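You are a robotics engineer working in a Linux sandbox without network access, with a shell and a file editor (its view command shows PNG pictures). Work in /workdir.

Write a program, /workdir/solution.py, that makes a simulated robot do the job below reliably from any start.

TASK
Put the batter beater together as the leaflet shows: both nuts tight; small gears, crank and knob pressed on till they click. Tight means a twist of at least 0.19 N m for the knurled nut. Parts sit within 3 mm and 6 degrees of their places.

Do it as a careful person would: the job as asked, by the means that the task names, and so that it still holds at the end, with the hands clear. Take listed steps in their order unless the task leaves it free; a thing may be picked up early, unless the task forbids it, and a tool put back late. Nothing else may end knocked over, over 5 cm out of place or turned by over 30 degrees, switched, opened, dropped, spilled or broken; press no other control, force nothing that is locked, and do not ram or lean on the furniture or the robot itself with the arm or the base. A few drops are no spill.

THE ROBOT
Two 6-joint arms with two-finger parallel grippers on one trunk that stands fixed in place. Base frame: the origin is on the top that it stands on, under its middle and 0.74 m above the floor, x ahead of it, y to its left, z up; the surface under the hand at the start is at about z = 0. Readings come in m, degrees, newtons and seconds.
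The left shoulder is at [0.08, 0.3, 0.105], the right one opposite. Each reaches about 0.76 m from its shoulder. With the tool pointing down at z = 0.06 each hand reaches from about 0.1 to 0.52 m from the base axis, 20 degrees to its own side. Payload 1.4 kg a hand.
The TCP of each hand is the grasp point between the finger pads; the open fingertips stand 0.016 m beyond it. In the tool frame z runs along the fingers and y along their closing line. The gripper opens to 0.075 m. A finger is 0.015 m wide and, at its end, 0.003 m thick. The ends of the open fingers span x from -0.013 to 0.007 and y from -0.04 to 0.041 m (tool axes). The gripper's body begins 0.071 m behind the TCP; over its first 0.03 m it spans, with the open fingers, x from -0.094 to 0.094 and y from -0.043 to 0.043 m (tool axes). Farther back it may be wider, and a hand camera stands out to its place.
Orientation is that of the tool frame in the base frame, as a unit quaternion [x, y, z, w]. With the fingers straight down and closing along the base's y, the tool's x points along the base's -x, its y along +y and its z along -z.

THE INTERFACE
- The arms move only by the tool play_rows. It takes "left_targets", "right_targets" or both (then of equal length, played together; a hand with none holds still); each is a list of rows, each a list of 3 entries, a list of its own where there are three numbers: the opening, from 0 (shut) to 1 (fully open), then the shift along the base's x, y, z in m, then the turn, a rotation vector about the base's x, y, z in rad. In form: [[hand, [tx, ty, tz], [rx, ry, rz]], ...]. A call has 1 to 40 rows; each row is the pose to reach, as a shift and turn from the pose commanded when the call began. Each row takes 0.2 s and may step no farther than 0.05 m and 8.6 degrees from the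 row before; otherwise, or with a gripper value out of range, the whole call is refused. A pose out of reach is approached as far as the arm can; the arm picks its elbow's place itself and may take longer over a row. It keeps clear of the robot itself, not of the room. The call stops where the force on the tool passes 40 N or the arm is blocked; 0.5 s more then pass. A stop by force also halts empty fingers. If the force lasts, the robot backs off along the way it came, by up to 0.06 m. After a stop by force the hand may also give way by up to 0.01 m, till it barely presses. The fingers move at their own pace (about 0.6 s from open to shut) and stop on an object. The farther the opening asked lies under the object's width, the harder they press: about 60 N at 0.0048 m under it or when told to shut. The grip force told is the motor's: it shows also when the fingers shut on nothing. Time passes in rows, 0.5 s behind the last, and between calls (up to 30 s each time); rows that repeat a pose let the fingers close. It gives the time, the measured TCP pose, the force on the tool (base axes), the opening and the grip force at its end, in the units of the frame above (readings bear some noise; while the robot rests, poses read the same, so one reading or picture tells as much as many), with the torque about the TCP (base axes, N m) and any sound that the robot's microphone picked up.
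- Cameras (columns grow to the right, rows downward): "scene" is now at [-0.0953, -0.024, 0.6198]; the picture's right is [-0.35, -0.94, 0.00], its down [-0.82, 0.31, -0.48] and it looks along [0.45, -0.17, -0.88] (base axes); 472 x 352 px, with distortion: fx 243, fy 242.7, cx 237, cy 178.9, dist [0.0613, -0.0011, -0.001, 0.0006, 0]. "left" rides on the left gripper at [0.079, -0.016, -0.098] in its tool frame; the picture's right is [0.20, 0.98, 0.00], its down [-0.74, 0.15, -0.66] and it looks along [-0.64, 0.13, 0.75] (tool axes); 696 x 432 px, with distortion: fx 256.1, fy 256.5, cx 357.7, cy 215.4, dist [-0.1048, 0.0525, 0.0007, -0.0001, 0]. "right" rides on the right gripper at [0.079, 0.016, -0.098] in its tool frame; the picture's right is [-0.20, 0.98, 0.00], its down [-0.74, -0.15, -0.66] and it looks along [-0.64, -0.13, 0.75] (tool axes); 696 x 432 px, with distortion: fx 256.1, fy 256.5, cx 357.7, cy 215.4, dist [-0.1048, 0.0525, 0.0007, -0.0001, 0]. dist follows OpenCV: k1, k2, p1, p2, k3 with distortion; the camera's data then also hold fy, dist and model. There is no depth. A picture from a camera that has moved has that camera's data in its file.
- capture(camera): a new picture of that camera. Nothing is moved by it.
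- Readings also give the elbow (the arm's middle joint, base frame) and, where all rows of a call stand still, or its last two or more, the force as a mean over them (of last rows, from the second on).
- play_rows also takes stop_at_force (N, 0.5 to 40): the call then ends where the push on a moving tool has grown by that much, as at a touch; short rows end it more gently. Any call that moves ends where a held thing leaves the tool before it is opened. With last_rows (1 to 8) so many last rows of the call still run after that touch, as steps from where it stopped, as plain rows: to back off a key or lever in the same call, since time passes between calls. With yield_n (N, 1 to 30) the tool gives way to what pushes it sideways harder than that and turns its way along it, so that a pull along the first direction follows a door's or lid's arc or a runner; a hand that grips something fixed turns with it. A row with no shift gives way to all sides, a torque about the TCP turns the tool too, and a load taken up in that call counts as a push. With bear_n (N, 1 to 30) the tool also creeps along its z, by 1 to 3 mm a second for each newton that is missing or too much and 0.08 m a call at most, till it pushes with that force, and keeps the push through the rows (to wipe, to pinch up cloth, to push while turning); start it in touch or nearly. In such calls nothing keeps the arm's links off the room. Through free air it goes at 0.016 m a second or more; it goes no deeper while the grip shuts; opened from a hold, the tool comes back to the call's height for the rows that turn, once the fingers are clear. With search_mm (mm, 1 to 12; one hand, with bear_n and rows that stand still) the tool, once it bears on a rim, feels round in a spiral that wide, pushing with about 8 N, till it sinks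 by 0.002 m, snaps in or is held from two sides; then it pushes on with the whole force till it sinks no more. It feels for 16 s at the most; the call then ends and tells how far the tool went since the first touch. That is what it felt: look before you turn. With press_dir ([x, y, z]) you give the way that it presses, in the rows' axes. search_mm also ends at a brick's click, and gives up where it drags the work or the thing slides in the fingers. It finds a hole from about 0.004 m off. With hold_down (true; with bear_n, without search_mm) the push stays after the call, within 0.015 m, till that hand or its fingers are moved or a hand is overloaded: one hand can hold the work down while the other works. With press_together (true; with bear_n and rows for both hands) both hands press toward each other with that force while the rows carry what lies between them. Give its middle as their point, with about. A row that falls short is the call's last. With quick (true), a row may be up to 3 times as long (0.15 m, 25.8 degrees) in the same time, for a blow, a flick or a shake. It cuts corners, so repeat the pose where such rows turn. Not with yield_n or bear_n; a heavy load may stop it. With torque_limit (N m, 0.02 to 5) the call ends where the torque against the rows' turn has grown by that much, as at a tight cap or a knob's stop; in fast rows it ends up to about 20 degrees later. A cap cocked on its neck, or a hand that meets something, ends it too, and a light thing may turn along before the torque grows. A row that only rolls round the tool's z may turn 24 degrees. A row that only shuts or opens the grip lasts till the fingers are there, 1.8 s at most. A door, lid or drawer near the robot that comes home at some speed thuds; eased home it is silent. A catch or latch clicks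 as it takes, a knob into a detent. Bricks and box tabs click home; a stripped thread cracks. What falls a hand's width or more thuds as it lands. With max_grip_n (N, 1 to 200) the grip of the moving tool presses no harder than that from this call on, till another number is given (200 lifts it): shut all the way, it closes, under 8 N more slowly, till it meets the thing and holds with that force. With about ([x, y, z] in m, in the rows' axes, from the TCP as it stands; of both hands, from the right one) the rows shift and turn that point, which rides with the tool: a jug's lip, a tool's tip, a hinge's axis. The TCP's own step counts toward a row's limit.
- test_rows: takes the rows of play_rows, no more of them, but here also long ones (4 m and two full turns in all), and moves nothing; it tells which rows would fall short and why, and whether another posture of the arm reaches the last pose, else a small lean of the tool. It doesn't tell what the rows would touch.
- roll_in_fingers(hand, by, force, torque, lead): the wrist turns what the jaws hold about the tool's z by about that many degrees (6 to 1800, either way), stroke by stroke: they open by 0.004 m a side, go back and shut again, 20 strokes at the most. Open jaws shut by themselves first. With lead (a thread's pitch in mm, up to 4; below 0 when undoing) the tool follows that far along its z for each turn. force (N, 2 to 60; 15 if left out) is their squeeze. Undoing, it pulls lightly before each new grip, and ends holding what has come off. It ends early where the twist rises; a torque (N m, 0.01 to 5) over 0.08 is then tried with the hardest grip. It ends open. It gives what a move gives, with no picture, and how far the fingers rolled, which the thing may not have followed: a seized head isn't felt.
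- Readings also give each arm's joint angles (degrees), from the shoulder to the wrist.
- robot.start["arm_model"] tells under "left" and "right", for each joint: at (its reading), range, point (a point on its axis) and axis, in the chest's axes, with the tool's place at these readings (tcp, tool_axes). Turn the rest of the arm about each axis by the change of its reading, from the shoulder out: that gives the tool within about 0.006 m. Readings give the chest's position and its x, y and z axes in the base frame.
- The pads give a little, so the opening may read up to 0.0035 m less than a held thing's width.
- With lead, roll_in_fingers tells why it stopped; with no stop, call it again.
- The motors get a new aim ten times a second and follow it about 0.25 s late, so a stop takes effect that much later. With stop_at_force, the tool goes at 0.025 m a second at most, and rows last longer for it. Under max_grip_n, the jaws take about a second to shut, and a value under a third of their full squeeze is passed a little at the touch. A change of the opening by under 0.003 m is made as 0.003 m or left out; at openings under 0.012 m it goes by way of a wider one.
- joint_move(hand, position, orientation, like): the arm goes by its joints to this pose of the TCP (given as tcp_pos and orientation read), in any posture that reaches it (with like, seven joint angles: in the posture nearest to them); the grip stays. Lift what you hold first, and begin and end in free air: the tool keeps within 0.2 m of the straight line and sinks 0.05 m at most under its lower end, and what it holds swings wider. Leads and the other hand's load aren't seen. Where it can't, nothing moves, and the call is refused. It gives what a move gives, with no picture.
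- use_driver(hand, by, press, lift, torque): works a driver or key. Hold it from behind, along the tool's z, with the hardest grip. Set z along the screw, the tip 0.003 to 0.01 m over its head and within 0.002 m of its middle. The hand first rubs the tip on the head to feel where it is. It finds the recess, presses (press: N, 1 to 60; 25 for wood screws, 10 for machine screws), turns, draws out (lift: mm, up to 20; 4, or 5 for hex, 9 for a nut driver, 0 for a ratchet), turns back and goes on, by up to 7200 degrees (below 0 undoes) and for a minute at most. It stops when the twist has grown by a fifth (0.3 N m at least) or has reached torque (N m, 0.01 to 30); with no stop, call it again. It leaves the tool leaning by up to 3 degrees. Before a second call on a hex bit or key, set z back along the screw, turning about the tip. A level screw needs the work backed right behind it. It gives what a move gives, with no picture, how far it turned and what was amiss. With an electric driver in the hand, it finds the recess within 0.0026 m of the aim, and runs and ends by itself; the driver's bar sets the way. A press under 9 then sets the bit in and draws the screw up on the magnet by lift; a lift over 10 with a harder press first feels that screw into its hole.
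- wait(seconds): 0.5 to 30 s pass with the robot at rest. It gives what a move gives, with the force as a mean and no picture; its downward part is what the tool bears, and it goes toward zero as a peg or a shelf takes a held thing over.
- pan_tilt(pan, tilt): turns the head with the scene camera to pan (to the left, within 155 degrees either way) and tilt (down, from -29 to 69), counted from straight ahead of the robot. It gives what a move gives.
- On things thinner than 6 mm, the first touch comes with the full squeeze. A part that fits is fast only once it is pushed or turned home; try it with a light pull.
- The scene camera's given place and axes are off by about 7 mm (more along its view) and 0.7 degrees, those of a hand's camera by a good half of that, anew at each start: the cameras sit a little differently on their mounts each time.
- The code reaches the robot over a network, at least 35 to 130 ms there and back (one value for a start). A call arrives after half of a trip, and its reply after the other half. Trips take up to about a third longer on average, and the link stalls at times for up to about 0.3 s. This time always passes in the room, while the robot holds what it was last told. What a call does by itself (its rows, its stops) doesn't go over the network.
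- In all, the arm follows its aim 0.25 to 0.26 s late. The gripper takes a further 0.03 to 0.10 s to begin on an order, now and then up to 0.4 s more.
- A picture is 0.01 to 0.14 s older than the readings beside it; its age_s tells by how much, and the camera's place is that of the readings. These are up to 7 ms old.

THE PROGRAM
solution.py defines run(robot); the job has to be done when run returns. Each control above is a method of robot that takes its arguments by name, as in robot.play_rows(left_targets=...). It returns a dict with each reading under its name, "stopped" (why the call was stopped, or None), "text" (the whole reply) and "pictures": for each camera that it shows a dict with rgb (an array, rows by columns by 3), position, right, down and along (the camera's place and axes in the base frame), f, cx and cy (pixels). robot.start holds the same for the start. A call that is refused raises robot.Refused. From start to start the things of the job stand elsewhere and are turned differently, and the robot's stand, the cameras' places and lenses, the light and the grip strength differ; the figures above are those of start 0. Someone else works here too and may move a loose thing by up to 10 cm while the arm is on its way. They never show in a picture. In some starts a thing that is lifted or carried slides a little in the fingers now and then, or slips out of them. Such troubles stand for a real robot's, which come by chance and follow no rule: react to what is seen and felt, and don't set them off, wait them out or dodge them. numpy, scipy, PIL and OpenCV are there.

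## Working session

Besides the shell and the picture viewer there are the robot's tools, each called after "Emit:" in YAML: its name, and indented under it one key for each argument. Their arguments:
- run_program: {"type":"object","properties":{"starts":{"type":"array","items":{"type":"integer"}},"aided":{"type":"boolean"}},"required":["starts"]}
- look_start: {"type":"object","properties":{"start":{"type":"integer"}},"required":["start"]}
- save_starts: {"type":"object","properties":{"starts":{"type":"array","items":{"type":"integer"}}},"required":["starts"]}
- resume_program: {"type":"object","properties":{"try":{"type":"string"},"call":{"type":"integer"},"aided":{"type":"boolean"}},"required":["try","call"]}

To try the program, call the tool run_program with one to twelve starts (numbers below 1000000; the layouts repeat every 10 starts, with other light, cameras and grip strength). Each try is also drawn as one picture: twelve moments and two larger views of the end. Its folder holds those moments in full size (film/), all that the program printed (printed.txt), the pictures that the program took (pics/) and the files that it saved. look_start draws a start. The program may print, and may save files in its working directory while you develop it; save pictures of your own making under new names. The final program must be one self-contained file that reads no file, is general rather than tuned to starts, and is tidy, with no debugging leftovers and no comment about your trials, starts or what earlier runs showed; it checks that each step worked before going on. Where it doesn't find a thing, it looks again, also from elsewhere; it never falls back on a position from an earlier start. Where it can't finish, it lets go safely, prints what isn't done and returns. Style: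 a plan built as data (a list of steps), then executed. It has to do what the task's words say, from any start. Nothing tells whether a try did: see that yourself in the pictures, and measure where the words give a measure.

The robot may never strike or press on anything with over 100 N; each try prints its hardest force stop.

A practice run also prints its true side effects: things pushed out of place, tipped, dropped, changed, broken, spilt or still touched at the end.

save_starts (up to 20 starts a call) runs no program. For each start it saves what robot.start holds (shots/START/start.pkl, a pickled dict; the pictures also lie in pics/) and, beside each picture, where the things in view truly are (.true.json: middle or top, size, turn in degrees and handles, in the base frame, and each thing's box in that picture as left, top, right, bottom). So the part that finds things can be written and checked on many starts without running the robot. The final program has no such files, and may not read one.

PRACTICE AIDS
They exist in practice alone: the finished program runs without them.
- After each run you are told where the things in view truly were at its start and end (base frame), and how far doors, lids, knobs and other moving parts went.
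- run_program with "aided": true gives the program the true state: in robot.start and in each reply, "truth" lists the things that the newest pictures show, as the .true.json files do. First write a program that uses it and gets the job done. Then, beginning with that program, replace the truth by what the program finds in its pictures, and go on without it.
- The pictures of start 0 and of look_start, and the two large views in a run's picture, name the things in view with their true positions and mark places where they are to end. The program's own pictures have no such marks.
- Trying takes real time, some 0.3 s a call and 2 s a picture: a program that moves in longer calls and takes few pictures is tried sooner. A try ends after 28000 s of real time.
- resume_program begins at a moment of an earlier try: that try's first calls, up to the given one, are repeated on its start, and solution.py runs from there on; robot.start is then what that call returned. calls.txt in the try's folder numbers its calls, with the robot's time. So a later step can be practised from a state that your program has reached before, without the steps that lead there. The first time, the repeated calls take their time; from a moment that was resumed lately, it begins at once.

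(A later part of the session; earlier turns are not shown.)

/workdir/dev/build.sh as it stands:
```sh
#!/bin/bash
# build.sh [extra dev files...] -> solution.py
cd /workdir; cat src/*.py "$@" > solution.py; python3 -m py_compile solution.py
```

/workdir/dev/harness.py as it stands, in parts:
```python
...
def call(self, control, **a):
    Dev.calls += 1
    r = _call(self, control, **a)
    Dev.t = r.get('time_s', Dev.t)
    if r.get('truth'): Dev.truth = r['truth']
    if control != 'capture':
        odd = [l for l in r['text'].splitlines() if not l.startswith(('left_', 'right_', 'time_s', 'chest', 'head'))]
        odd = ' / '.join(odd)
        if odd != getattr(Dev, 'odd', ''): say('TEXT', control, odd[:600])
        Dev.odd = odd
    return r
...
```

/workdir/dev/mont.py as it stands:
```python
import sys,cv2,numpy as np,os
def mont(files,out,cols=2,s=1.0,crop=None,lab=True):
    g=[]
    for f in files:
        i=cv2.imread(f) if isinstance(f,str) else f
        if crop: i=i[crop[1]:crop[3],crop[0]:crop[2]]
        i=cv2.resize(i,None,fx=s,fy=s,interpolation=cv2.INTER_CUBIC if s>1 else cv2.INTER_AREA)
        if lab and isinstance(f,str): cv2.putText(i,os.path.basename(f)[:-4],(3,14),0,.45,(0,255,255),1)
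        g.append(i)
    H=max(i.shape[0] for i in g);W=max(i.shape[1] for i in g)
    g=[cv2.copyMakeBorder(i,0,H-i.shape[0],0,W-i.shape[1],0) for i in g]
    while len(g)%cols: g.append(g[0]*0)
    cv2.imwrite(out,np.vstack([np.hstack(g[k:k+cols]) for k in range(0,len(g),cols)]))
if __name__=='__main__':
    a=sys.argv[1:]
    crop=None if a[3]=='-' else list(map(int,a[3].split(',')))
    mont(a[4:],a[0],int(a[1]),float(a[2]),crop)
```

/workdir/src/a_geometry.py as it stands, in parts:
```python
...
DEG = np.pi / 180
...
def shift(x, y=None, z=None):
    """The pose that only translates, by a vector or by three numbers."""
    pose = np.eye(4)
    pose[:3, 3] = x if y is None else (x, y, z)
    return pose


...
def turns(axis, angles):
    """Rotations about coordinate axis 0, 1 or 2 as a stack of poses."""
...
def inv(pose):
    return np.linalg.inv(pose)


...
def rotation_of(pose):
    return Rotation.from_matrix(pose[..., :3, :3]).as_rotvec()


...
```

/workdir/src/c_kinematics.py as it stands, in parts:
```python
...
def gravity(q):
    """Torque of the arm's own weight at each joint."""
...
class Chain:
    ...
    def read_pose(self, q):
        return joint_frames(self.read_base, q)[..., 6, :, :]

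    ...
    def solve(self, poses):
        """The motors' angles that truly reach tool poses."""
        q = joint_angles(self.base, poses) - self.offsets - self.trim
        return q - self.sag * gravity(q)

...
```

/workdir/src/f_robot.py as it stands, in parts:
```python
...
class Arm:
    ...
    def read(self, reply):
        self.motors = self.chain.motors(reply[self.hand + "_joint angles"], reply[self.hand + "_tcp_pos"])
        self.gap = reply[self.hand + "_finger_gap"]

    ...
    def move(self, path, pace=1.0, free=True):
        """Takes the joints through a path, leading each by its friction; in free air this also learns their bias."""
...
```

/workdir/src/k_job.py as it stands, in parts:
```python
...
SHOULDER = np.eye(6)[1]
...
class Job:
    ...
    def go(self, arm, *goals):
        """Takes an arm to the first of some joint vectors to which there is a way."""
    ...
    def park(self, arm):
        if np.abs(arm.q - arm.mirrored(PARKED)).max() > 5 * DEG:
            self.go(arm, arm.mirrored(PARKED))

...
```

```bash
cd /workdir; cut -c1-260 runs/009_start0/log.txt; tail -22 runs/009_start1/log.txt | cut -c1-260
```

```text
[1 t1 r1] TEXT play_rows left joints allow a turn about the tool's z of: [120.0, -120.0]
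[2 t3 r1] TEXT play_rows right joints allow a turn about the tool's z of: [190.0, -50.0]
[3 t5 r3] TEXT play_rows left joints allow a turn about the tool's z of: [140.0, -140.0]
[4 t7 r4] TEXT play_rows right joints allow a turn about the tool's z of: [140.0, -140.0]
[5 t13 r7] TEXT play_rows left joints allow a turn about the tool's z of: [0.0, -40.0]
[7 t15 r9] TEXT play_rows left joints allow a turn about the tool's z of: [10.0, -250.0]
[9 t17 r11] TEXT play_rows left joints allow a turn about the tool's z of: [10.0, -230.0]
[11 t21 r14] TEXT play_rows left joints allow a turn about the tool's z of: [30.0, -220.0]
[13 t26 r18] TEXT play_rows left joints allow a turn about the tool's z of: [30.0, -20.0]
[15 t28 r20] TEXT play_rows left joints allow a turn about the tool's z of: [230.0, -10.0]
[17 t32 r22] TEXT play_rows left joints allow a turn about the tool's z of: [40.0, -10.0]
[19 t34 r24] TEXT play_rows left joints allow a turn about the tool's z of: [30.0, -40.0]
[21 t36 r26] TEXT play_rows left joints allow a turn about the tool's z of: [230.0, -10.0]
[23 t38 r28] TEXT play_rows left joints allow a turn about the tool's z of: [250.0, 0.0]
[25 t42 r30] TEXT play_rows left joints allow a turn about the tool's z of: [140.0, -140.0]
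[26 t48 r33] TEXT play_rows right joints allow a turn about the tool's z of: [40.0, -10.0]
[28 t50 r35] TEXT play_rows right joints allow a turn about the tool's z of: [250.0, -10.0]
[30 t52 r37] TEXT play_rows right joints allow a turn about the tool's z of: [230.0, -10.0]
[32 t56 r40] TEXT play_rows right joints allow a turn about the tool's z of: [220.0, -30.0]
[34 t61 r43] TEXT play_rows right joints allow a turn about the tool's z of: [20.0, -30.0]
[36 t63 r45] TEXT play_rows right joints allow a turn about the tool's z of: [10.0, -230.0]
[38 t67 r47] TEXT play_rows right joints allow a turn about the tool's z of: [10.0, -40.0]
[40 t69 r49] TEXT play_rows right joints allow a turn about the tool's z of: [40.0, -40.0]
[42 t71 r51] TEXT play_rows right joints allow a turn about the tool's z of: [10.0, -230.0]
[44 t73 r53] TEXT play_rows right joints allow a turn about the tool's z of: [0.0, -250.0]
[46 t77 r55] TEXT play_rows right joints allow a turn about the tool's z of: [140.0, -140.0]
[47 t78 r56] TEXT pan_tilt 
[52 t81 r102] SAVED survey
[52 t81 r102] lacks []
[52 t81 r102] STEP pot left 0.4 p30
[53 t113 r114] TEXT play_rows left joints allow a turn about the tool's z of: [140.0, -140.0]
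[54 t117 r116] TEXT play_rows left joints allow a turn about the tool's z of: [50.0, -190.0]
[55 t117 r117]   glance pot 1.35 moved [ 1.5 -0.1  0.2] [ 0.1  0.2 -0.9] cams l[ 0.2 -0.  -0.4] | 
[57 t120 r118]   settle 1x from [ 0.1 -0.9 -1.2] to [ 0.3  0.2 -0.6] [0.1 0.1 0.1] bias [-0.06  0.13  0.12  0.08  0.14  0.26]
[59 t122 r120] gap 2.4
[61 t123 r122]   glance pot 1.45 moved [ 2.5  0.8 -1.8] [ 3.6 -0.9  0.6] cams l[0. 0. 0.] | 
[62 t129 r127] TEXT play_rows left joints allow a turn about the tool's z of: [170.0, -70.0]
[63 t134 r131] TEXT play_rows right joints allow a turn about the tool's z of: [180.0, -30.0]
[65 t134 r133]   glance pot 1.40 moved [ 0.1 -0.  -0. ] [0.1 0.1 0.1] cams l[ 0.5 -1.4 -0. ] r[-0.1  0.8 -0.2] | sta1.16
[66 t135 r134] TEXT play_rows left joints allow a turn about the tool's z of: [170.0, -70.0]
[71 t139 r137]   settle 6x from [ 4.5 -0.3 -0.3] to [-1.  -0.  -1.8] [-0.   0.3 -0.1] bias [ 0.03 -0.4  -0.02  0.17  0.07 -0.21]
[73 t139 r138]   glance pot 1.39 moved [ 0. -0. -0.] [-0. -0.  0.] cams l[-0.3 -1.7 -0.6] r[ 0.3  0.9 -0.4] | sta1.14
[74 t141 r139]   settle 1x from [ 0.1  0.6 -1.3] to [-0.2 -0.2 -0. ] [-0.1 -0.1 -0.1] bias [-0.   -0.31 -0.02  0.17  0.05 -0.16]
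[76 t145 r143] height 1.3 [-0.1 -2.4  1.3] [-0.2  0.  -0.2]
[78 t145 r145]   glance pot 1.21 moved [-0.1 -0.   0.1] [ 0.1 -0.1 -0.2] cams l[-0.2 -0.7 -0.3] r[-0.1  0.6 -0.2] | sta0.87
[78 t145 r145] seen height 1.6 [-0.1 -0.6  1.6] [-0.3 -0.  -0. ]
[83 t149 r149]   glance pot 1.30 moved [-0.2 -0.1  1.1] [-0.2 -0.3 -0.4] cams l[ 0.  -0.5 -0.4] r[-0.2  0.2 -0.3] | sta0.82
[83 t149 r149] TRUTH stand[264, -140, 82]y-18.0t0 pot[263, -140, 59]y-18.0t0 beater[314, -292, 65]y141.0t0 beater[491, -85, 57]y42.0t0
[83 t149 r149] SAVED pot
[83 t149 r155] STEP first beater right 0.1 p20
[84 t160 r160] TEXT play_rows left joints allow a turn about the tool's z of: [140.0, -140.0]
[85 t162 r161] TEXT play_rows right joints allow a turn about the tool's z of: [180.0, -30.0]
[86 t165 r162] TEXT play_rows right joints allow a turn about the tool's z of: [120.0, -130.0]
[87 t165 r163]   glance beater 1.04 moved [0.2 0.5 0.1] [-0.2  0.   0. ] cams r[-0.1  0.  -0.5] | 
[89 t167 r164]   settle 1x from [-2.9 -0.4 -3.8] to [-0.6 -0.   0.3] [-0.   0.  -0.4] bias [ 0.04 -0.07 -0.2  -0.07  0.16  0.15]
[91 t169 r165] gap 10.5
[93 t170 r167]   glance beater 1.11 moved [ 0.5 -0.2  0.2] [ 0.2  0.2 -0.2] cams r[0. 0. 0.] | 
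[94 t175 r172] TEXT play_rows right joints allow a turn about the tool's z of: [130.0, -120.0]
[95 t180 r177] TEXT play_rows left joints allow a turn about the tool's z of: [130.0, -110.0]
[97 t180 r179]   glance beater 1.21 moved [-0.9 -0.1  0.4] [-0.4  0.2  0.1] cams l[-0.4  0.5 -0.7] r[ 0.1 -0.5 -0.4] | sta0.83 pot1.31
[98 t182 r180] TEXT play_rows right joints allow a turn about the tool's z of: [130.0, -120.0]
[99 t182 r181]   settle 2x from [ 2.5 -2.1 -7. ] to [-0.1 -0.6 -0.5] [ 0.4 -0.1  0.2] bias [-0.16 -0.26 -0.1  -0.02  0.16 -0.15]
[101 t182 r182]   glance beater 1.14 moved [ 0.3  0.1 -0.5] [-0.  -0.1  0. ] cams l[-0.2  0.1 -0.4] r[ 0.1 -0.2 -0.6] | sta0.85 pot1.25
[104 t186 r185] TEXT play_rows right joints allow a turn about the tool's z of: [130.0, -110.0]
[105 t186 r185] TEXT play_rows right joints allow a turn about the tool's z of: [130.0, -120.0]
[107 t188 r186]   settle 6x from [ 0.5 -1.4 -0.5] to [-0.6  0.7  0.1] [0.5 0.1 0.8] bias [-0.16 -0.25 -0.11 -0.02 -0.01 -0.14]
[109 t192 r189] TEXT play_rows right joints allow a turn about the tool's z of: [130.0, -110.0]
[109 t192 r189] height 1.5 [-0.1  0.1  1.5] [-0.2  0.  -0.1]
[111 t192 r191]   glance beater 1.25 moved [ 0.8 -0.  -0.3] [ 0.5  0.1 -0.2] cams l[-0.8 -0.3 -0.2] r[ 0.3 -0.5 -0.8] | sta0.81 pot1.06
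[111 t192 r191] seen height 0.9 [-1.2 -1.4  0.9] [-1.   0.7 -0. ]
[112 t193 r192] TEXT play_rows right joints allow a turn about the tool's z of: [130.0, -120.0]
[116 t195 r195]   glance beater 1.12 moved [-0.6 -0.7  2. ] [-0.5  0.   0. ] cams l[-0.6 -0.  -0.2] r[ 0.3 -0.5 -0.8] | sta0.85 pot1.35
[116 t195 r195] TRUTH stand[264, -140, 82]y-18.0t0 pot[263, -140, 59]y-18.0t0 beater[294, -151, 77]y-176.0t0 beater[491, -85, 57]y42.0t0
[116 t195 r195] SAVED first beater
[116 t195 r197] STEP second beater right 0.3 p30
[117 t203 r201] TEXT play_rows left joints allow a turn about the tool's z of: [140.0, -140.0]
[118 t204 r202] TEXT play_rows right joints allow a turn about the tool's z of: [130.0, -120.0]
[119 t207 r203] TEXT play_rows right joints allow a turn about the tool's z of: [90.0, -150.0]
[120 t207 r204]   glance beater 1.20 moved [ 0.7 -1.3  0. ] [-0.2 -0.1  0. ] cams r[-0.3  0.5  0.1] | 
[127 t214 r208]   settle 6x from [-0.   1.4 -1.8] to [-1.4 -1.1 -1.2] [-0.5  0.2  0.1] bias [-0.02  0.26 -0.42  0.16 -0.07  0.03]
[129 t216 r209] gap 10.5
[131 t217 r211]   glance beater 1.22 moved [ 0.1 -0.2 -2.4] [-0.5 -0.8  0. ] cams r[0. 0. 0.] | 
[132 t221 r215] TEXT play_rows right joints allow a turn about the tool's z of: [140.0, -110.0]
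[133 t226 r220] TEXT play_rows left joints allow a turn about the tool's z of: [80.0, -40.0]
[135 t226 r222]   glance beater 1.14 moved [-1.9  0.3  1.4] [0.5 2.  0. ] cams l[ 1.  -0.5 -0.6] r[-0.4  0.  -0.9] | sta0.88 pot1.16 bea0.86
[136 t228 r223] TEXT play_rows right joints allow a turn about the tool's z of: [140.0, -110.0]
[141 t232 r226]   settle 6x from [ 5.4  4.4 -4.5] to [-2.2  2.   1.9] [ 0.9 -0.2  0.4] bias [ 0.35 -0.1  -0.17 -0.14 -0.01  0.22]
[143 t232 r228]   glance beater 1.14 moved [ 0.8  0.  -0.4] [ 0.1 -0.7 -0. ] cams l[ 1.2 -0.4 -0.3] r[-0.4  0.3 -0.7] | sta0.92 pot1.25 bea0.85
[149 t237 r232]   settle 6x from [-2.   1.1  1.7] to [-0.6 -0.5 -2.3] [-0.5  0.5 -0.4] bias [ 0.5  -0.18 -0.1  -0.18  0.02  0.  ]
[151 t241 r235] height 2.1 [0.8 1.3 2.1] [-0.2 -0.7  0.6]
[153 t241 r237]   glance beater 0.92 moved [ 0.5  0.1 -0.1] [ 0.5  0.2 -0.2] cams l[ 0.8 -0.  -0.2] r[-0.3 -0.  -0.8] | sta0.86 pot1.09 bea0.88
[153 t241 r237] seen height 1.3 [-0.2 -0.6  1.3] [-0.6 -0.6  0.3]
[158 t245 r242]   glance beater 1.28 moved [0.4 0.2 1.8] [-0.1  0.1 -0. ] cams l[ 1.2 -0.2 -0.3] r[-0.4  0.2 -0.8] | sta0.88 pot1.31 bea0.83
[158 t245 r242] TRUTH stand[264, -140, 82]y-18.0t0 pot[263, -140, 59]y-18.0t0 beater[294, -150, 77]y-176.0t0 beater[233, -130, 77]y98.0t0
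[158 t245 r242] SAVED second beater
[158 t245 r243] STEP bridge left 1.0 p40
[159 t251 r245] TEXT play_rows right joints allow a turn about the tool's z of: [140.0, -140.0]
[160 t252 r246] TEXT play_rows left joints allow a turn about the tool's z of: [200.0, -40.0]
[161 t257 r248] TEXT play_rows left joints allow a turn about the tool's z of: [40.0, -200.0]
[162 t257 r249]   glance bridge 1.30 moved [-0.2  0.7  0.1] [ 0.   0.  -0.2] cams l[-0.1 -0.  -0.7] | 
[164 t259 r250]   settle 1x from [ 0.6 -0.3 -2.5] to [ 0.2 -0.3 -1.4] [-0.  -0.2  0.1] bias [ 0.19  0.29  0.07 -0.09  0.03 -0.02]
[166 t261 r251] gap 43.7
[168 t262 r253]   glance bridge 1.10 moved [-0.9 -0.1  0.6] [ 0.4 -0.1 -0.1] cams l[0. 0. 0.] | 
[169 t266 r257] TEXT play_rows left joints allow a turn about the tool's z of: [170.0, -70.0]
[170 t272 r262] TEXT play_rows right joints allow a turn about the tool's z of: [240.0, -10.0]
[172 t272 r264]   glance bridge 0.91 moved [0.1 0.1 0. ] [ 0.   0.1 -0.1] cams l[-1.2 -0.9 -1.2] r[ 0.   0.5 -0.5] | sta0.96 pot1.19 bea0.63 bea0.47
[173 t273 r265] TEXT play_rows left joints allow a turn about the tool's z of: [170.0, -70.0]
[178 t277 r268]   settle 6x from [ 1.8  1.4 -1.9] to [-1.2 -0.2 -0.5] [ 0.3  0.2 -0.3] bias [ 0.12 -0.99  0.29 -0.58 -0.18  0.01]
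[180 t277 r270]   glance bridge 0.95 moved [0.1 0.1 0.1] [-0.1  0.   0. ] cams l[-1.  -1.  -0.9] r[-0.1  0.  -0.2] | sta0.94 pot1.16 bea0.70 bea0.47
[186 t282 r275]   settle 6x from [-0.7 -0.5 -0.7] to [-0.1  0.4  2. ] [ 0.1 -0.2  0.2] bias [ 0.08 -0.92  0.02 -0.31 -0.29 -0.06]
[188 t286 r278] height -0.2 [-0.3  0.3 -0.4] [ 0.1 -0.1 -0.1]
[190 t286 r281]   glance bridge 0.95 moved [ 0.  -0.1 -0. ] [ 0.1 -0.1  0. ] cams l[-0.7 -1.2 -1.8] r[-0.1  0.1 -0.5] | sta0.91 pot1.05 bea0.64 bea0.63
[190 t286 r281] seen height -1.1 [ 0.5  0.2 -1.4] [ 0.  -0.1  0. ]
[195 t290 r286]   glance bridge 1.12 moved [ 0.2  0.1 -0.9] [0.2 0.  0. ] cams l[-0.9 -0.9 -0.1] r[-0.4  0.2 -0.5] | sta0.96 pot1.21 bea0.47 bea0.51
[195 t290 r286] TRUTH stand[264, -140, 82]y-18.0t0 pot[263, -140, 59]y-18.0t0 bridge[264, -140, 123]y-18.0t0 beater[294, -150, 77]y-176.0t0 beater[233, -130, 77]y98.0t0 leaflet[647, -160, 133]y-89.0t0
[195 t290 r286] SAVED bridge
[160 t259 r261] SAVED second beater
[160 t259 r262] STEP bridge left 1.1 p30
[161 t265 r265] TEXT play_rows right joints allow a turn about the tool's z of: [140.0, -140.0]
[162 t266 r265] TEXT play_rows left joints allow a turn about the tool's z of: [200.0, -40.0]
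[163 t271 r268] TEXT play_rows left joints allow a turn about the tool's z of: [40.0, -200.0]
[164 t271 r269]   glance bridge 1.30 moved [ 0.2 -0.4  0.1] [-0.   0.  -0.3] cams l[-0.2  0.2 -0.5] | 
[167 t274 r271]   settle 2x from [ 1.2  0.7 -1.2] to [-0.1  0.   0.7] [0.2 0.2 0.1] bias [ 0.08  0.33 -0.19  0.25  0.04  0.15]
[169 t276 r272] gap 43.7
[171 t278 r274]   glance bridge 1.21 moved [-0.3 -0.  -2.1] [ 0.5 -0.4 -0.2] cams l[0. 0. 0.] | 
[172 t281 r278] TEXT play_rows left joints allow a turn about the tool's z of: [80.0, -160.0]
[173 t285 r283] TEXT play_rows right joints allow a turn about the tool's z of: [20.0, -230.0]
[175 t285 r285]   glance bridge 0.93 moved [-0.   0.   0.1] [-0.3 -0.1  0.1] cams l[-1.3 -0.7 -0.9] r[ 0.1  0.2 -0.1] | sta0.78 pot1.22 bea0.60 bea0.57
[176 t287 r286] TEXT play_rows left joints allow a turn about the tool's z of: [80.0, -160.0]
[181 t291 r290]   settle 6x from [ 3.5 -2.7 -5.5] to [-0.7  0.   2.5] [-0.4  0.1  0.1] bias [-0.19 -0.78 -0.62 -0.14  0.05 -0.13]
[183 t291 r292]   glance bridge 0.91 moved [ 0.  -0.1  0. ] [-0.1 -0.1  0.1] cams l[-0.5 -0.6 -1.5] r[-0.   0.3 -0.6] | sta0.85 pot1.21 bea0.68 bea0.65
[189 t297 r299]   settle 6x from [-1.6 -0.7  3.5] to [-1.8  1.2 -2.5] [ 0.6  0.4 -0.1] bias [-0.19 -0.23 -0.36 -0.34  0.1  -0.08]
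[191 t301 r303] height 61.2 [-9.2 -2.2 50.4] [-4.2  6.7 -0.3]
[193 t301 r305]   glance bridge 0.91 moved [-0.7  0.1  0.6] [-0.3  6.9  0.3] cams l[ 0.1  0.4 -0.2] r[ 0.1  0.1 -0.6] | sta0.84 pot1.17 bea0.73 bea0.71
[193 t301 r305] seen height 51.9 [-8.1 -3.  51.6] [-4.8 -0.2  0.3]
[198 t305 r311]   glance bridge 0.30 moved [-1.9  1.6  7. ] [1.2 2.9 0.8] cams l[-0.9 -0.9 -1.4] r[-0.3  0.1 -0.5] | sta0.71 pot1.03 bea0.90 bea0.51
[198 t305 r311] TRUTH stand[319, -69, 82]y-88.0t0 pot[320, -69, 59]y-88.0t0 bridge[360, -74, 98]y-89.0t180 beater[319, -37, 77]y29.0t0 beater[321, -101, 77]y-29.0t0
[198 t305 r311] SAVED bridge
```

```bash
cd /workdir && sed -i "s/if not l.startswith(('left_', 'right_', /if not l.startswith(('left_', 'right_', 'left joints allow', 'right joints allow', /" dev/harness.py && cat > dev/an9.py <<'E'
exec(open('/workdir/dev/lib.py').read())
np.set_printoptions(precision=2,suppress=True,linewidth=220,formatter={'float':lambda v:f'{v:5.2f}'})
R=pickle.load(open(f'runs/{sys.argv[1]}/rec.pkl','rb'));lo,hi=int(sys.argv[2]),int(sys.argv[3])
for c,h,q0,a0,path,b,q1,gap,load in R:
    if lo<=c<=hi: print(c,h[0],len(path),'daim',np.clip((path[-1]-a0)/DEG,-9.99,9.99),'dq',np.clip((q1-q0)/DEG,-9.99,9.99),'lag',(path[-1]-q1)/DEG)
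E
python3 dev/an9.py 009_start0 119 151;  python3 dev/an9.py 009_start0 169 188
```

```text
119 r 2 daim [-3.14  9.99 -9.99 -8.88  9.99  9.99] dq [-3.41  9.99 -9.99 -8.67  9.99  9.99] lag [ 0.10  1.52 -1.22  0.21  0.46  0.46]
121 r 5 daim [ 0.51  0.13  9.99 -9.44  0.24 -0.21] dq [ 0.37  0.49  9.40 -8.80 -0.01  0.01] lag [ 0.28  1.08  0.09 -0.50  0.71  0.24]
122 r 1 daim [-0.10  0.12  0.00 -0.22 -1.47 -0.03] dq [ 0.04  0.28  0.33 -0.66 -0.31  0.20] lag [ 0.15  0.92 -0.24 -0.06 -0.46  0.01]
123 r 1 daim [ 0.00 -1.28  0.00  1.20  0.06 -0.73] dq [ 0.03 -0.04  0.17  0.59 -0.01 -0.40] lag [ 0.11 -0.32 -0.41  0.55 -0.38 -0.33]
124 r 1 daim [ 0.00  0.10 -0.87  0.00  1.05  0.00] dq [-0.04 -0.09 -0.30 -0.01  0.21 -0.00] lag [ 0.15 -0.13 -0.98  0.56  0.45 -0.32]
125 r 1 daim [ 0.00 -0.18  0.11 -1.38 -1.14  0.00] dq [-0.06  0.00 -0.35 -0.35 -0.38 -0.10] lag [ 0.21 -0.32 -0.52 -0.47 -0.31 -0.22]
126 r 1 daim [-0.03  1.18  0.00  1.63  0.00  0.95] dq [ 0.06  0.08  0.03  0.65 -0.02  0.30] lag [ 0.13  0.79 -0.55  0.51 -0.29  0.43]
127 r 1 daim [ 0.00 -0.03  0.00 -1.41  1.07 -0.05] dq [ 0.07  0.06 -0.14 -0.57  0.51  0.20] lag [ 0.06  0.70 -0.42 -0.33  0.27  0.18]
128 r 1 daim [ 0.27  0.13  1.23 -0.49  0.38 -0.75] dq [ 0.02  0.12  0.35 -0.45 -0.01 -0.39] lag [ 0.31  0.72  0.46 -0.37  0.65 -0.17]
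129 r 2 daim [ 0.00  0.00  0.00  0.00  0.00  0.00] dq [ 0.09  0.10  0.12  0.01  0.10 -0.00] lag [ 0.22  0.61  0.34 -0.38  0.55 -0.17]
130 r 4 daim [-0.07  0.29 -9.99  9.99 -0.15 -0.03] dq [-0.00 -0.14 -9.99  9.99  0.10 -0.00] lag [ 0.16  1.04 -1.26  0.64  0.30 -0.19]
132 r 2 daim [ 9.99 -9.99  9.99  5.65 -9.99 -9.99] dq [ 9.99 -9.99  9.99  6.74 -9.99 -9.99] lag [ 0.27 -0.42  0.43 -0.41  0.67  0.46]
133 l 1 daim [-9.99  9.99 -3.03 -9.99  9.99 -9.99] dq [-9.99  9.99 -1.84 -9.99  9.99 -9.99] lag [ 0.12  0.85 -0.90 -0.11  0.61 -0.17]
136 r 1 daim [-0.00 -3.31  3.92 -4.71 -0.10 -0.87] dq [ 0.34 -3.25  3.86 -4.27  0.27 -0.36] lag [-0.14 -0.26  0.18 -0.87  0.28 -0.21]
137 r 1 daim [-0.43  0.00  0.09  0.00 -0.00  1.07] dq [-0.35 -0.04  0.03  0.07 -0.13  0.51] lag [-0.22 -0.22  0.23 -0.94  0.41  0.35]
138 r 1 daim [ 0.02  1.16 -0.03  0.04  0.00 -1.37] dq [-0.23  0.38  0.17 -0.11  0.02 -0.80] lag [ 0.03  0.56  0.03 -0.79  0.40 -0.22]
139 r 1 daim [-0.00 -1.39 -0.00 -0.00 -1.24  0.00] dq [ 0.28 -0.27  0.01 -0.03 -0.28  0.09] lag [-0.25 -0.56  0.03 -0.77 -0.56 -0.31]
140 r 1 daim [-0.33 -0.13 -0.00 -0.00  0.08  1.19] dq [-0.36 -0.32 -0.02  0.00 -0.23  0.81] lag [-0.22 -0.37  0.04 -0.77 -0.25  0.07]
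141 r 1 daim [-0.26  1.18  0.00  0.00  0.00 -0.99] dq [-0.72  0.61  0.10 -0.11 -0.19 -1.00] lag [ 0.23  0.20 -0.06 -0.67 -0.06  0.09]
144 r 1 daim [-0.00 -1.39 -0.00  1.16 -1.05  0.00] dq [ 0.06 -0.66 -0.00  0.31 -0.60  0.09] lag [ 0.26 -0.52 -0.07  0.22 -0.43 -0.01]
145 r 1 daim [-0.00  1.25 -0.73  0.00  0.00 -0.59] dq [ 0.05  0.37 -0.01 -0.08 -0.13 -0.50] lag [ 0.22  0.37 -0.79  0.29 -0.30 -0.11]
146 r 1 daim [-0.60 -1.19  0.04 -0.04 -0.00  1.05] dq [-0.54 -0.22 -0.33  0.39 -0.08  0.49] lag [ 0.16 -0.61 -0.42 -0.14 -0.22  0.45]
147 r 1 daim [-0.00  1.49  0.00 -1.04 -0.00  0.41] dq [ 0.05  0.38  0.02 -0.25 -0.03  0.51] lag [ 0.11  0.50 -0.44 -0.92 -0.19  0.34]
148 r 1 daim [ 0.00  0.05  0.00  0.00  0.00 -1.13] dq [ 0.17  0.66  0.00 -0.06  0.12 -0.41] lag [-0.06 -0.11 -0.45 -0.86 -0.31 -0.38]
149 r 1 daim [ 0.31 -1.67  0.80 -0.01  0.00 -0.67] dq [ 0.08 -1.17 -0.01  0.06 -0.09 -0.70] lag [ 0.16 -0.61  0.36 -0.93 -0.22 -0.35]
150 r 1 daim [-0.00  3.07 -0.08  0.02 -0.00  0.00] dq [-0.00  1.87  0.09 -0.08 -0.00 -0.20] lag [ 0.16  0.59  0.19 -0.83 -0.22 -0.15]
151 r 12 daim [ 0.87 -2.53  9.99 -9.99  1.16  1.35] dq [ 0.65 -1.99  9.99 -9.99  0.36  0.61] lag [ 0.38  0.05  0.79 -1.57  0.57  0.59]
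169 l 2 daim [-9.99  9.99 -9.99  9.99 -9.99 -9.99] dq [-9.99  9.98 -9.99  9.99 -9.99 -9.99] lag [-0.05 -0.43 -0.12 -0.56 -0.96 -0.38]
170 r 1 daim [ 9.99  3.55  9.99 -9.99 -9.99 -9.99] dq [ 9.99  3.18  9.99 -9.99 -9.99 -9.99] lag [ 0.06  0.25  0.42 -0.42 -0.43 -0.45]
173 l 1 daim [-0.00 -3.06  4.98 -4.33 -0.46  0.03] dq [ 0.01 -1.26  4.12 -3.30 -0.50 -0.01] lag [-0.06 -2.38  0.95 -1.72 -0.94 -0.35]
174 l 1 daim [ 0.00 -0.04 -0.26  0.18 -0.05 -0.11] dq [ 0.02  0.08 -0.09  0.12 -0.01 -0.10] lag [-0.08 -2.50  0.78 -1.66 -0.98 -0.36]
175 l 1 daim [ 0.03 -0.61  0.58 -0.39  0.04  0.90] dq [-0.04 -0.91  0.52 -0.36 -0.02  0.21] lag [-0.01 -2.20  0.84 -1.69 -0.91  0.33]
176 l 1 daim [ 0.67 -0.05 -0.06  0.06  0.00 -0.89] dq [ 0.38 -0.50  0.50 -0.20  0.01 -0.20] lag [ 0.28 -1.75  0.28 -1.43 -0.92 -0.36]
177 l 1 daim [ 0.00  1.15 -0.77 -0.00  1.29  0.97] dq [-0.01  0.10 -0.01 -0.11  0.70  0.40] lag [ 0.29 -0.70 -0.49 -1.33 -0.34  0.21]
178 l 1 daim [ 0.00 -0.05 -0.05 -0.00 -1.23 -0.88] dq [ 0.05 -0.02 -0.11 -0.16 -0.71 -0.41] lag [ 0.24 -0.73 -0.42 -1.17 -0.86 -0.27]
181 l 1 daim [ 0.00  0.01  0.06  0.00  1.21  0.91] dq [ 0.13 -0.06  0.08 -0.19  0.76  0.51] lag [ 0.16 -0.64 -0.47 -1.02 -0.44  0.13]
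182 l 1 daim [-0.65 -0.05  1.12  0.00 -1.30 -0.84] dq [-0.34  0.06  0.49  0.01 -0.69 -0.40] lag [-0.16 -0.75  0.17 -1.03 -1.05 -0.31]
183 l 1 daim [ 0.03 -0.00 -1.21 -0.01  1.26  0.97] dq [-0.01  0.01 -0.38 -0.18  0.31  0.40] lag [-0.12 -0.75 -0.67 -0.87 -0.09  0.25]
184 l 1 daim [-0.00  0.00 -0.08  0.72 -0.03 -0.87] dq [ 0.07  0.03 -0.14  0.34  0.18 -0.10] lag [-0.18 -0.78 -0.62 -0.49 -0.30 -0.51]
185 l 1 daim [ 0.06 -0.00 -0.11 -0.00  0.00 -0.06] dq [ 0.01  0.04 -0.64  0.54  0.03 -0.30] lag [-0.14 -0.82 -0.09 -1.03 -0.33 -0.28]
186 l 1 daim [ 0.00 -0.00  1.23 -1.19 -0.00  0.94] dq [-0.03 -0.09  1.15 -1.10 -0.03  0.41] lag [-0.10 -0.72 -0.01 -1.13 -0.30  0.25]
187 l 1 daim [ 0.00  1.04  0.00  0.02 -0.00  0.00] dq [-0.01  0.52 -0.07  0.06  0.02 -0.01] lag [-0.10 -0.21  0.06 -1.17 -0.32  0.27]
188 l 11 daim [-0.20 -3.57  9.99 -9.99 -1.17 -1.05] dq [-0.23 -2.15  9.99 -9.99 -0.50 -0.30] lag [-0.07 -1.62  0.61 -1.80 -0.99 -0.49]
```

```bash
cd /workdir && cat > dev/ex8.py <<'E'
def run(robot):
    job=start(robot);rig=job.rig;D=[]
    for arm in rig.arms.values(): arm.move([arm.q-28*DEG*SHOULDER])
    arm=rig.arms['right'];job.park(rig.arms['left'])
    q0=arm.chain.solve(shift(.42,-.2,.2)@turns(2,.25)@turns(1,145*DEG));job.go(arm,q0)
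    def play(tag,*aims):
        start=arm.chain.read_pose(arm.aim);rows=[[0.3,(p[:3,3]-start[:3,3]).tolist(),rotation_of(p@inv(start)).tolist()] for p in arm.chain.read_pose(np.array(aims))]
        r=rig.call('play_rows',right_targets=rows);arm.aim=aims[-1]
        D.append((tag,np.array(aims),arm.motors,{k:v for k,v in r.items() if k.startswith('right') or k=='time_s'}))
    E=np.eye(6)*DEG
    for k in range(8): play('rest',arm.aim)
    for j in range(6):
        for s in (1,-1):
            for k in range(18 if s>0 else 26): play(f'ramp{j}',arm.aim+s*.12*E[j])
            for k in range(3): play(f'hold{j}',arm.aim)
        play('centre',arm.motors)
    for j in range(6):
        for a in (.4,-.4,.6,-.6,.8,-.8,1.,-1.,1.2,-1.2,1.5,-1.5):
            m=arm.motors;play(f'pulse{j}',m+a*E[j],m)
    pickle.dump(D,open('D.pkl','wb'))
E
dev/build.sh dev/harness.py dev/ex8.py
```

```text
(no output)
```

Emit:
run_program:
  starts: [0]
  aided: true

```text
start 0: the program ran to its end; ended at 327 s after 390 calls; force stops 0; side effects: none; picture: runs/010_start0/film.png
truly, at the start (base frame, m): beater stand middle [0.264, -0.14, 0.082], turned -18.0 degrees; beating pot middle [0.246, 0.104, 0.043], turned -92.0 degrees; gear bridge middle [0.432, 0.105, 0.029], turned -90.0 degrees; drive gear middle [0.395, -0.526, 0.023], turned -6.0 degrees; gear cover middle [0.508, 0.105, 0.021], turned -90.0 degrees; wire beater middle [0.314, -0.292, 0.065], turned 141.0 degrees; spacer sleeve middle [0.175, -0.394, 0.011], turned -179.0 degrees; wire beater middle [0.491, -0.085, 0.057], turned 42.0 degrees; spacer sleeve middle [0.242, -0.447, 0.019], turned 54.0 degrees; crank arm middle [0.282, -0.569, 0.009], turned 34.0 degrees; crank knob middle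 [0.503, -0.505, 0.012], turned -98.0 degrees; small gear middle [0.36, 0.044, 0.009], turned 173.0 degrees; knurled nut middle [0.417, -0.375, 0.014], turned -174.0 degrees; small gear middle [0.189, -0.276, 0.009], turned 15.0 degrees; knurled nut middle [0.545, -0.412, 0.006], turned -141.0 degrees; short divider middle [0.288, -0.652, 0.051], turned 0.0 degrees
truly, at the end (base frame, m): beater stand middle [0.264, -0.14, 0.082], turned -18.0 degrees; beating pot middle [0.246, 0.104, 0.043], turned -92.0 degrees; gear bridge middle [0.432, 0.105, 0.029], turned -90.0 degrees; drive gear middle [0.395, -0.526, 0.023], turned -6.0 degrees; gear cover middle [0.508, 0.105, 0.021], turned -90.0 degrees; wire beater middle [0.314, -0.292, 0.065], turned 141.0 degrees; wire beater middle [0.491, -0.085, 0.057], turned 42.0 degrees; spacer sleeve middle [0.242, -0.447, 0.019], turned 54.0 degrees; crank knob middle [0.503, -0.505, 0.012], turned -98.0 degrees; small gear middle [0.36, 0.044, 0.009], turned 173.0 degrees; knurled nut middle [0.417, -0.375, 0.014], turned -174.0 degrees; small gear middle [0.189, -0.276, 0.009], turned 15.0 degrees; knurled nut middle [0.545, -0.412, 0.006], turned -141.0 degrees; beater parts board middle [0.373, -0.368, 0.018], turned -90.0 degrees; leaflet middle [0.647, -0.16, 0.133], turned -89.0 degrees; plate rest middle [0.47, 0.105, 0.009], turned -90.0 degrees
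```

```bash
cd /workdir && cat > dev/an10.py <<'E'
exec(open('/workdir/dev/lib.py').read())
np.set_printoptions(precision=2,suppress=True,linewidth=250,formatter={'float':lambda v:f'{v:.2f}'})
D=pickle.load(open(f'runs/{sys.argv[1]}/D.pkl','rb'))
print(D[0][3]);print(D[0][2]/DEG,gravity(D[0][2]))
for d in D[:8]:print(d[3]['time_s'],(d[1][-1]-d[2])/DEG)
for j in range(6):
    S=[k for k,d in enumerate(D) if d[0] in(f'ramp{j}',f'hold{j}')]
    print('J',j+1,'lag',np.array([(D[k][1][-1]-D[k][2])[j] for k in S])/DEG)
    print('    dq',np.array([(D[k][2]-D[k-1][2])[j] for k in S])/DEG)
    print('    others rms',np.std([(D[k][2]-D[k-1][2]) for k in S],0)/DEG)
for j in range(6):
    S=[k for k,d in enumerate(D) if d[0]==f'pulse{j}']
    print('pulse',j+1,np.array([(D[k][2]-D[k-1][2])[j] for k in S])/DEG,np.std([(D[k][2]-D[k-1][2]) for k in S],0)/DEG)
E
python3 dev/an10.py 010_start0
```

```text
{'time_s': 9.4, 'right_tcp_pos': [0.4239, -0.1997, 0.2034], 'right_orientation': [-0.118, 0.944, 0.038, 0.306], 'right_contact_force': [0.8, -0.6, 0.3], 'right_mean force': [0.26, -0.17, 0.62], 'right_moment': [0.02, 0.05, -0.01], 'right_finger_gap': 0.0227, 'right_grip_force': 0.0, 'right_joint angles': [15.7, 1.3, 0.0, 90.0, 52.9, 90.8, 1.1], 'right_elbow': [0.085, -0.2928, 0.3689], "right joints allow a turn about the tool's z of": [120.0, -120.0]}
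[15.65 1.27 89.94 52.86 0.82 1.09] [0.00 5.69 5.53 0.76 -0.00 0.00]
9.4 [0.43 0.03 0.54 -0.23 0.49 0.46]
10.2 [0.41 0.03 0.54 -0.23 0.40 0.36]
10.9 [0.41 0.02 0.54 -0.23 0.40 0.36]
11.7 [0.41 0.02 0.54 -0.23 0.40 0.36]
12.5 [0.41 0.02 0.54 -0.23 0.40 0.36]
13.3 [0.40 0.02 0.52 -0.24 0.40 0.36]
14.1 [0.40 0.02 0.52 -0.24 0.40 0.36]
14.8 [0.40 0.02 0.52 -0.24 0.40 0.36]
J 1 lag [0.37 0.33 0.11 0.23 0.35 0.31 0.40 0.26 0.17 0.29 0.21 0.33 0.24 0.26 0.27 0.17 0.27 0.39 0.29 0.32 0.31 0.19 0.13 0.08 0.14 -0.03 -0.09 -0.14 -0.06 -0.10 -0.09 -0.22 -0.32 -0.30 -0.40 -0.30 -0.18 -0.25 -0.07 -0.09 -0.15 -0.26 -0.22 -0.16 -0.25
 -0.29 -0.33 -0.31 -0.31 -0.30]
    dq [0.16 0.16 0.34 0.00 -0.00 0.16 0.02 0.26 0.21 0.00 0.20 0.00 0.21 0.11 0.10 0.22 0.02 0.00 0.10 -0.03 0.01 0.00 -0.07 -0.06 -0.18 0.06 -0.07 -0.07 -0.20 -0.09 -0.13 0.01 -0.02 -0.15 -0.01 -0.23 -0.24 -0.05 -0.31 -0.10 -0.05 -0.01 -0.17 -0.18 -0.02
 -0.08 -0.08 -0.02 0.00 -0.01]
    others rms [0.13 0.02 0.04 0.02 0.06 0.06]
J 2 lag [0.08 0.21 0.30 0.40 0.43 0.54 0.66 0.78 0.49 0.43 0.59 0.69 0.60 0.73 0.74 0.46 0.57 0.29 0.29 0.29 0.29 0.15 0.08 -0.05 -0.17 -0.27 -0.34 -0.54 -0.58 -0.70 -0.82 -0.95 -0.90 -1.03 -1.11 -0.75 -0.81 -0.92 -0.75 -0.90 -0.80 -0.63 -0.64 -0.79 -0.91
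 -0.74 -0.88 -0.88 -0.88 -0.88]
    dq [0.01 -0.01 0.02 0.02 0.09 0.01 0.00 -0.00 0.41 0.18 -0.04 0.02 0.21 -0.01 0.11 0.40 0.00 0.40 0.00 0.00 0.00 0.02 -0.05 0.01 -0.00 -0.02 -0.05 0.08 -0.08 0.00 -0.00 0.01 -0.17 0.01 -0.04 -0.48 -0.06 -0.00 -0.29 0.02 -0.22 -0.29 -0.11 0.03 -0.01
 -0.29 0.02 0.00 0.00 0.00]
    others rms [0.07 0.15 0.04 0.05 0.06 0.00]
J 3 lag [-0.03 -0.13 -0.00 0.07 -0.06 -0.01 0.11 0.01 0.07 -0.31 -0.19 -0.08 0.04 0.04 0.16 0.19 0.13 0.25 0.25 0.25 0.25 0.13 0.01 -0.10 -0.22 -0.29 -0.40 -0.52 -0.64 -0.73 -0.39 -0.50 -0.63 -0.70 -0.36 -0.49 -0.48 -0.60 -0.63 -0.57 -0.70 -0.78 -0.71 -0.77
 -0.86 -0.94 -0.90 -0.87 -0.86 -0.86]
    dq [0.00 0.22 -0.01 0.05 0.24 0.08 0.00 0.22 0.06 0.50 -0.00 0.01 0.00 0.12 0.00 0.09 0.18 -0.00 0.00 0.00 0.00 0.00 -0.00 -0.01 -0.00 -0.05 -0.01 -0.00 0.01 -0.03 -0.46 -0.01 0.01 -0.05 -0.46 0.01 -0.13 -0.00 -0.08 -0.18 0.00 -0.04 -0.19 -0.05 -0.03
 -0.05 -0.15 -0.03 -0.01 0.00]
    others rms [0.06 0.03 0.14 0.04 0.05 0.04]
J 4 lag [0.14 0.24 0.38 0.50 0.56 0.70 0.82 0.91 0.85 0.96 1.10 0.41 0.53 0.66 0.76 0.90 0.94 0.63 0.57 0.57 0.57 0.50 0.36 0.26 0.14 0.25 0.13 -0.02 -0.14 -0.22 -0.35 -0.47 -0.59 -0.18 -0.31 -0.44 -0.53 -0.35 -0.39 -0.53 -0.64 -0.46 -0.57 -0.70 -0.46 -0.58
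 -0.40 -0.39 -0.39 -0.39]
    dq [0.03 0.02 -0.02 -0.00 0.06 -0.02 0.01 0.02 0.19 0.01 -0.02 0.80 0.00 -0.01 0.02 -0.01 0.08 0.43 0.06 0.00 0.00 -0.05 0.01 -0.01 -0.00 -0.23 0.00 0.03 0.00 -0.04 0.01 0.00 0.00 -0.54 0.02 0.00 -0.03 -0.30 -0.08 0.02 -0.01 -0.30 -0.01 0.01 -0.36 0.00
 -0.31 -0.01 0.00 0.00]
    others rms [0.08 0.04 0.04 0.18 0.06 0.06]
J 5 lag [0.13 0.25 0.36 0.41 0.51 0.63 0.75 0.47 0.59 0.73 0.44 0.54 0.69 0.49 0.63 0.74 0.48 0.66 0.66 0.66 0.66 0.54 0.42 0.22 0.21 0.08 -0.03 -0.15 -0.16 -0.28 -0.40 -0.53 -0.45 -0.59 -0.71 -0.83 -0.14 -0.18 -0.29 -0.41 -0.33 -0.54 -0.67 -0.79 -0.50
 -0.64 -0.74 -0.74 -0.74 -0.74]
    dq [0.00 0.00 0.01 0.07 0.02 0.00 0.00 0.40 0.00 -0.01 0.41 0.02 -0.02 0.31 -0.02 0.01 0.39 -0.07 0.00 0.00 0.00 0.00 0.01 0.08 -0.11 0.00 -0.01 0.00 -0.11 0.00 0.00 0.01 -0.20 0.02 0.00 0.00 -0.81 -0.08 -0.01 0.00 -0.20 0.09 0.01 -0.00 -0.41 0.02
 -0.02 0.00 0.00 0.00]
    others rms [0.06 0.02 0.03 0.04 0.18 0.05]
J 6 lag [0.12 0.24 0.16 0.28 0.40 0.52 0.35 0.47 0.59 0.51 0.63 0.43 0.55 0.48 0.49 0.42 0.54 0.35 0.36 0.36 0.36 0.34 0.12 0.00 -0.02 -0.14 -0.26 -0.08 -0.20 -0.32 -0.33 -0.26 -0.38 -0.30 -0.42 -0.34 -0.46 -0.28 -0.40 -0.12 -0.34 -0.26 -0.28 -0.20 -0.32
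 -0.25 -0.16 -0.16 -0.16 -0.16]
    dq [0.00 0.00 0.20 0.01 0.00 -0.01 0.30 0.00 0.00 0.20 0.00 0.32 -0.00 0.19 0.11 0.19 0.00 0.31 -0.00 0.00 0.00 -0.10 0.10 0.00 -0.10 0.00 0.00 -0.30 0.00 0.00 -0.10 -0.19 0.00 -0.20 0.00 -0.20 0.00 -0.30 -0.00 -0.39 0.09 -0.19 -0.10 -0.20 0.00 -0.19
 -0.21 -0.00 0.00 -0.00]
    others rms [0.07 0.02 0.02 0.01 0.05 0.15]
pulse 1 [-0.01 -0.09 -0.11 -0.31 -0.10 -0.22 -0.05 -0.36 0.05 -0.48 0.09 -0.48] [0.19 0.04 0.19 0.11 0.06 0.10]
pulse 2 [0.02 -0.02 0.09 -0.04 -0.02 -0.10 0.02 -0.11 0.02 -0.31 0.13 -0.71] [0.08 0.21 0.19 0.10 0.08 0.05]
pulse 3 [0.86 0.08 0.94 0.31 0.98 0.18 0.96 0.07 0.93 0.04 1.07 0.16] [0.07 0.02 0.41 0.11 0.06 0.03]
pulse 4 [-0.02 0.01 0.04 -0.11 -0.04 -0.36 0.19 -0.21 0.32 -0.41 0.39 -0.43] [0.08 0.04 0.09 0.26 0.08 0.04]
pulse 5 [0.09 -0.03 0.01 0.01 0.20 0.01 0.08 -0.00 0.22 -0.30 0.30 -0.50] [0.06 0.03 0.15 0.08 0.21 0.07]
pulse 6 [-0.10 -0.49 -0.10 -0.41 0.00 -0.40 0.10 -0.50 -0.00 -0.49 -0.00 -0.50] [0.08 0.04 0.09 0.06 0.06 0.23]
```

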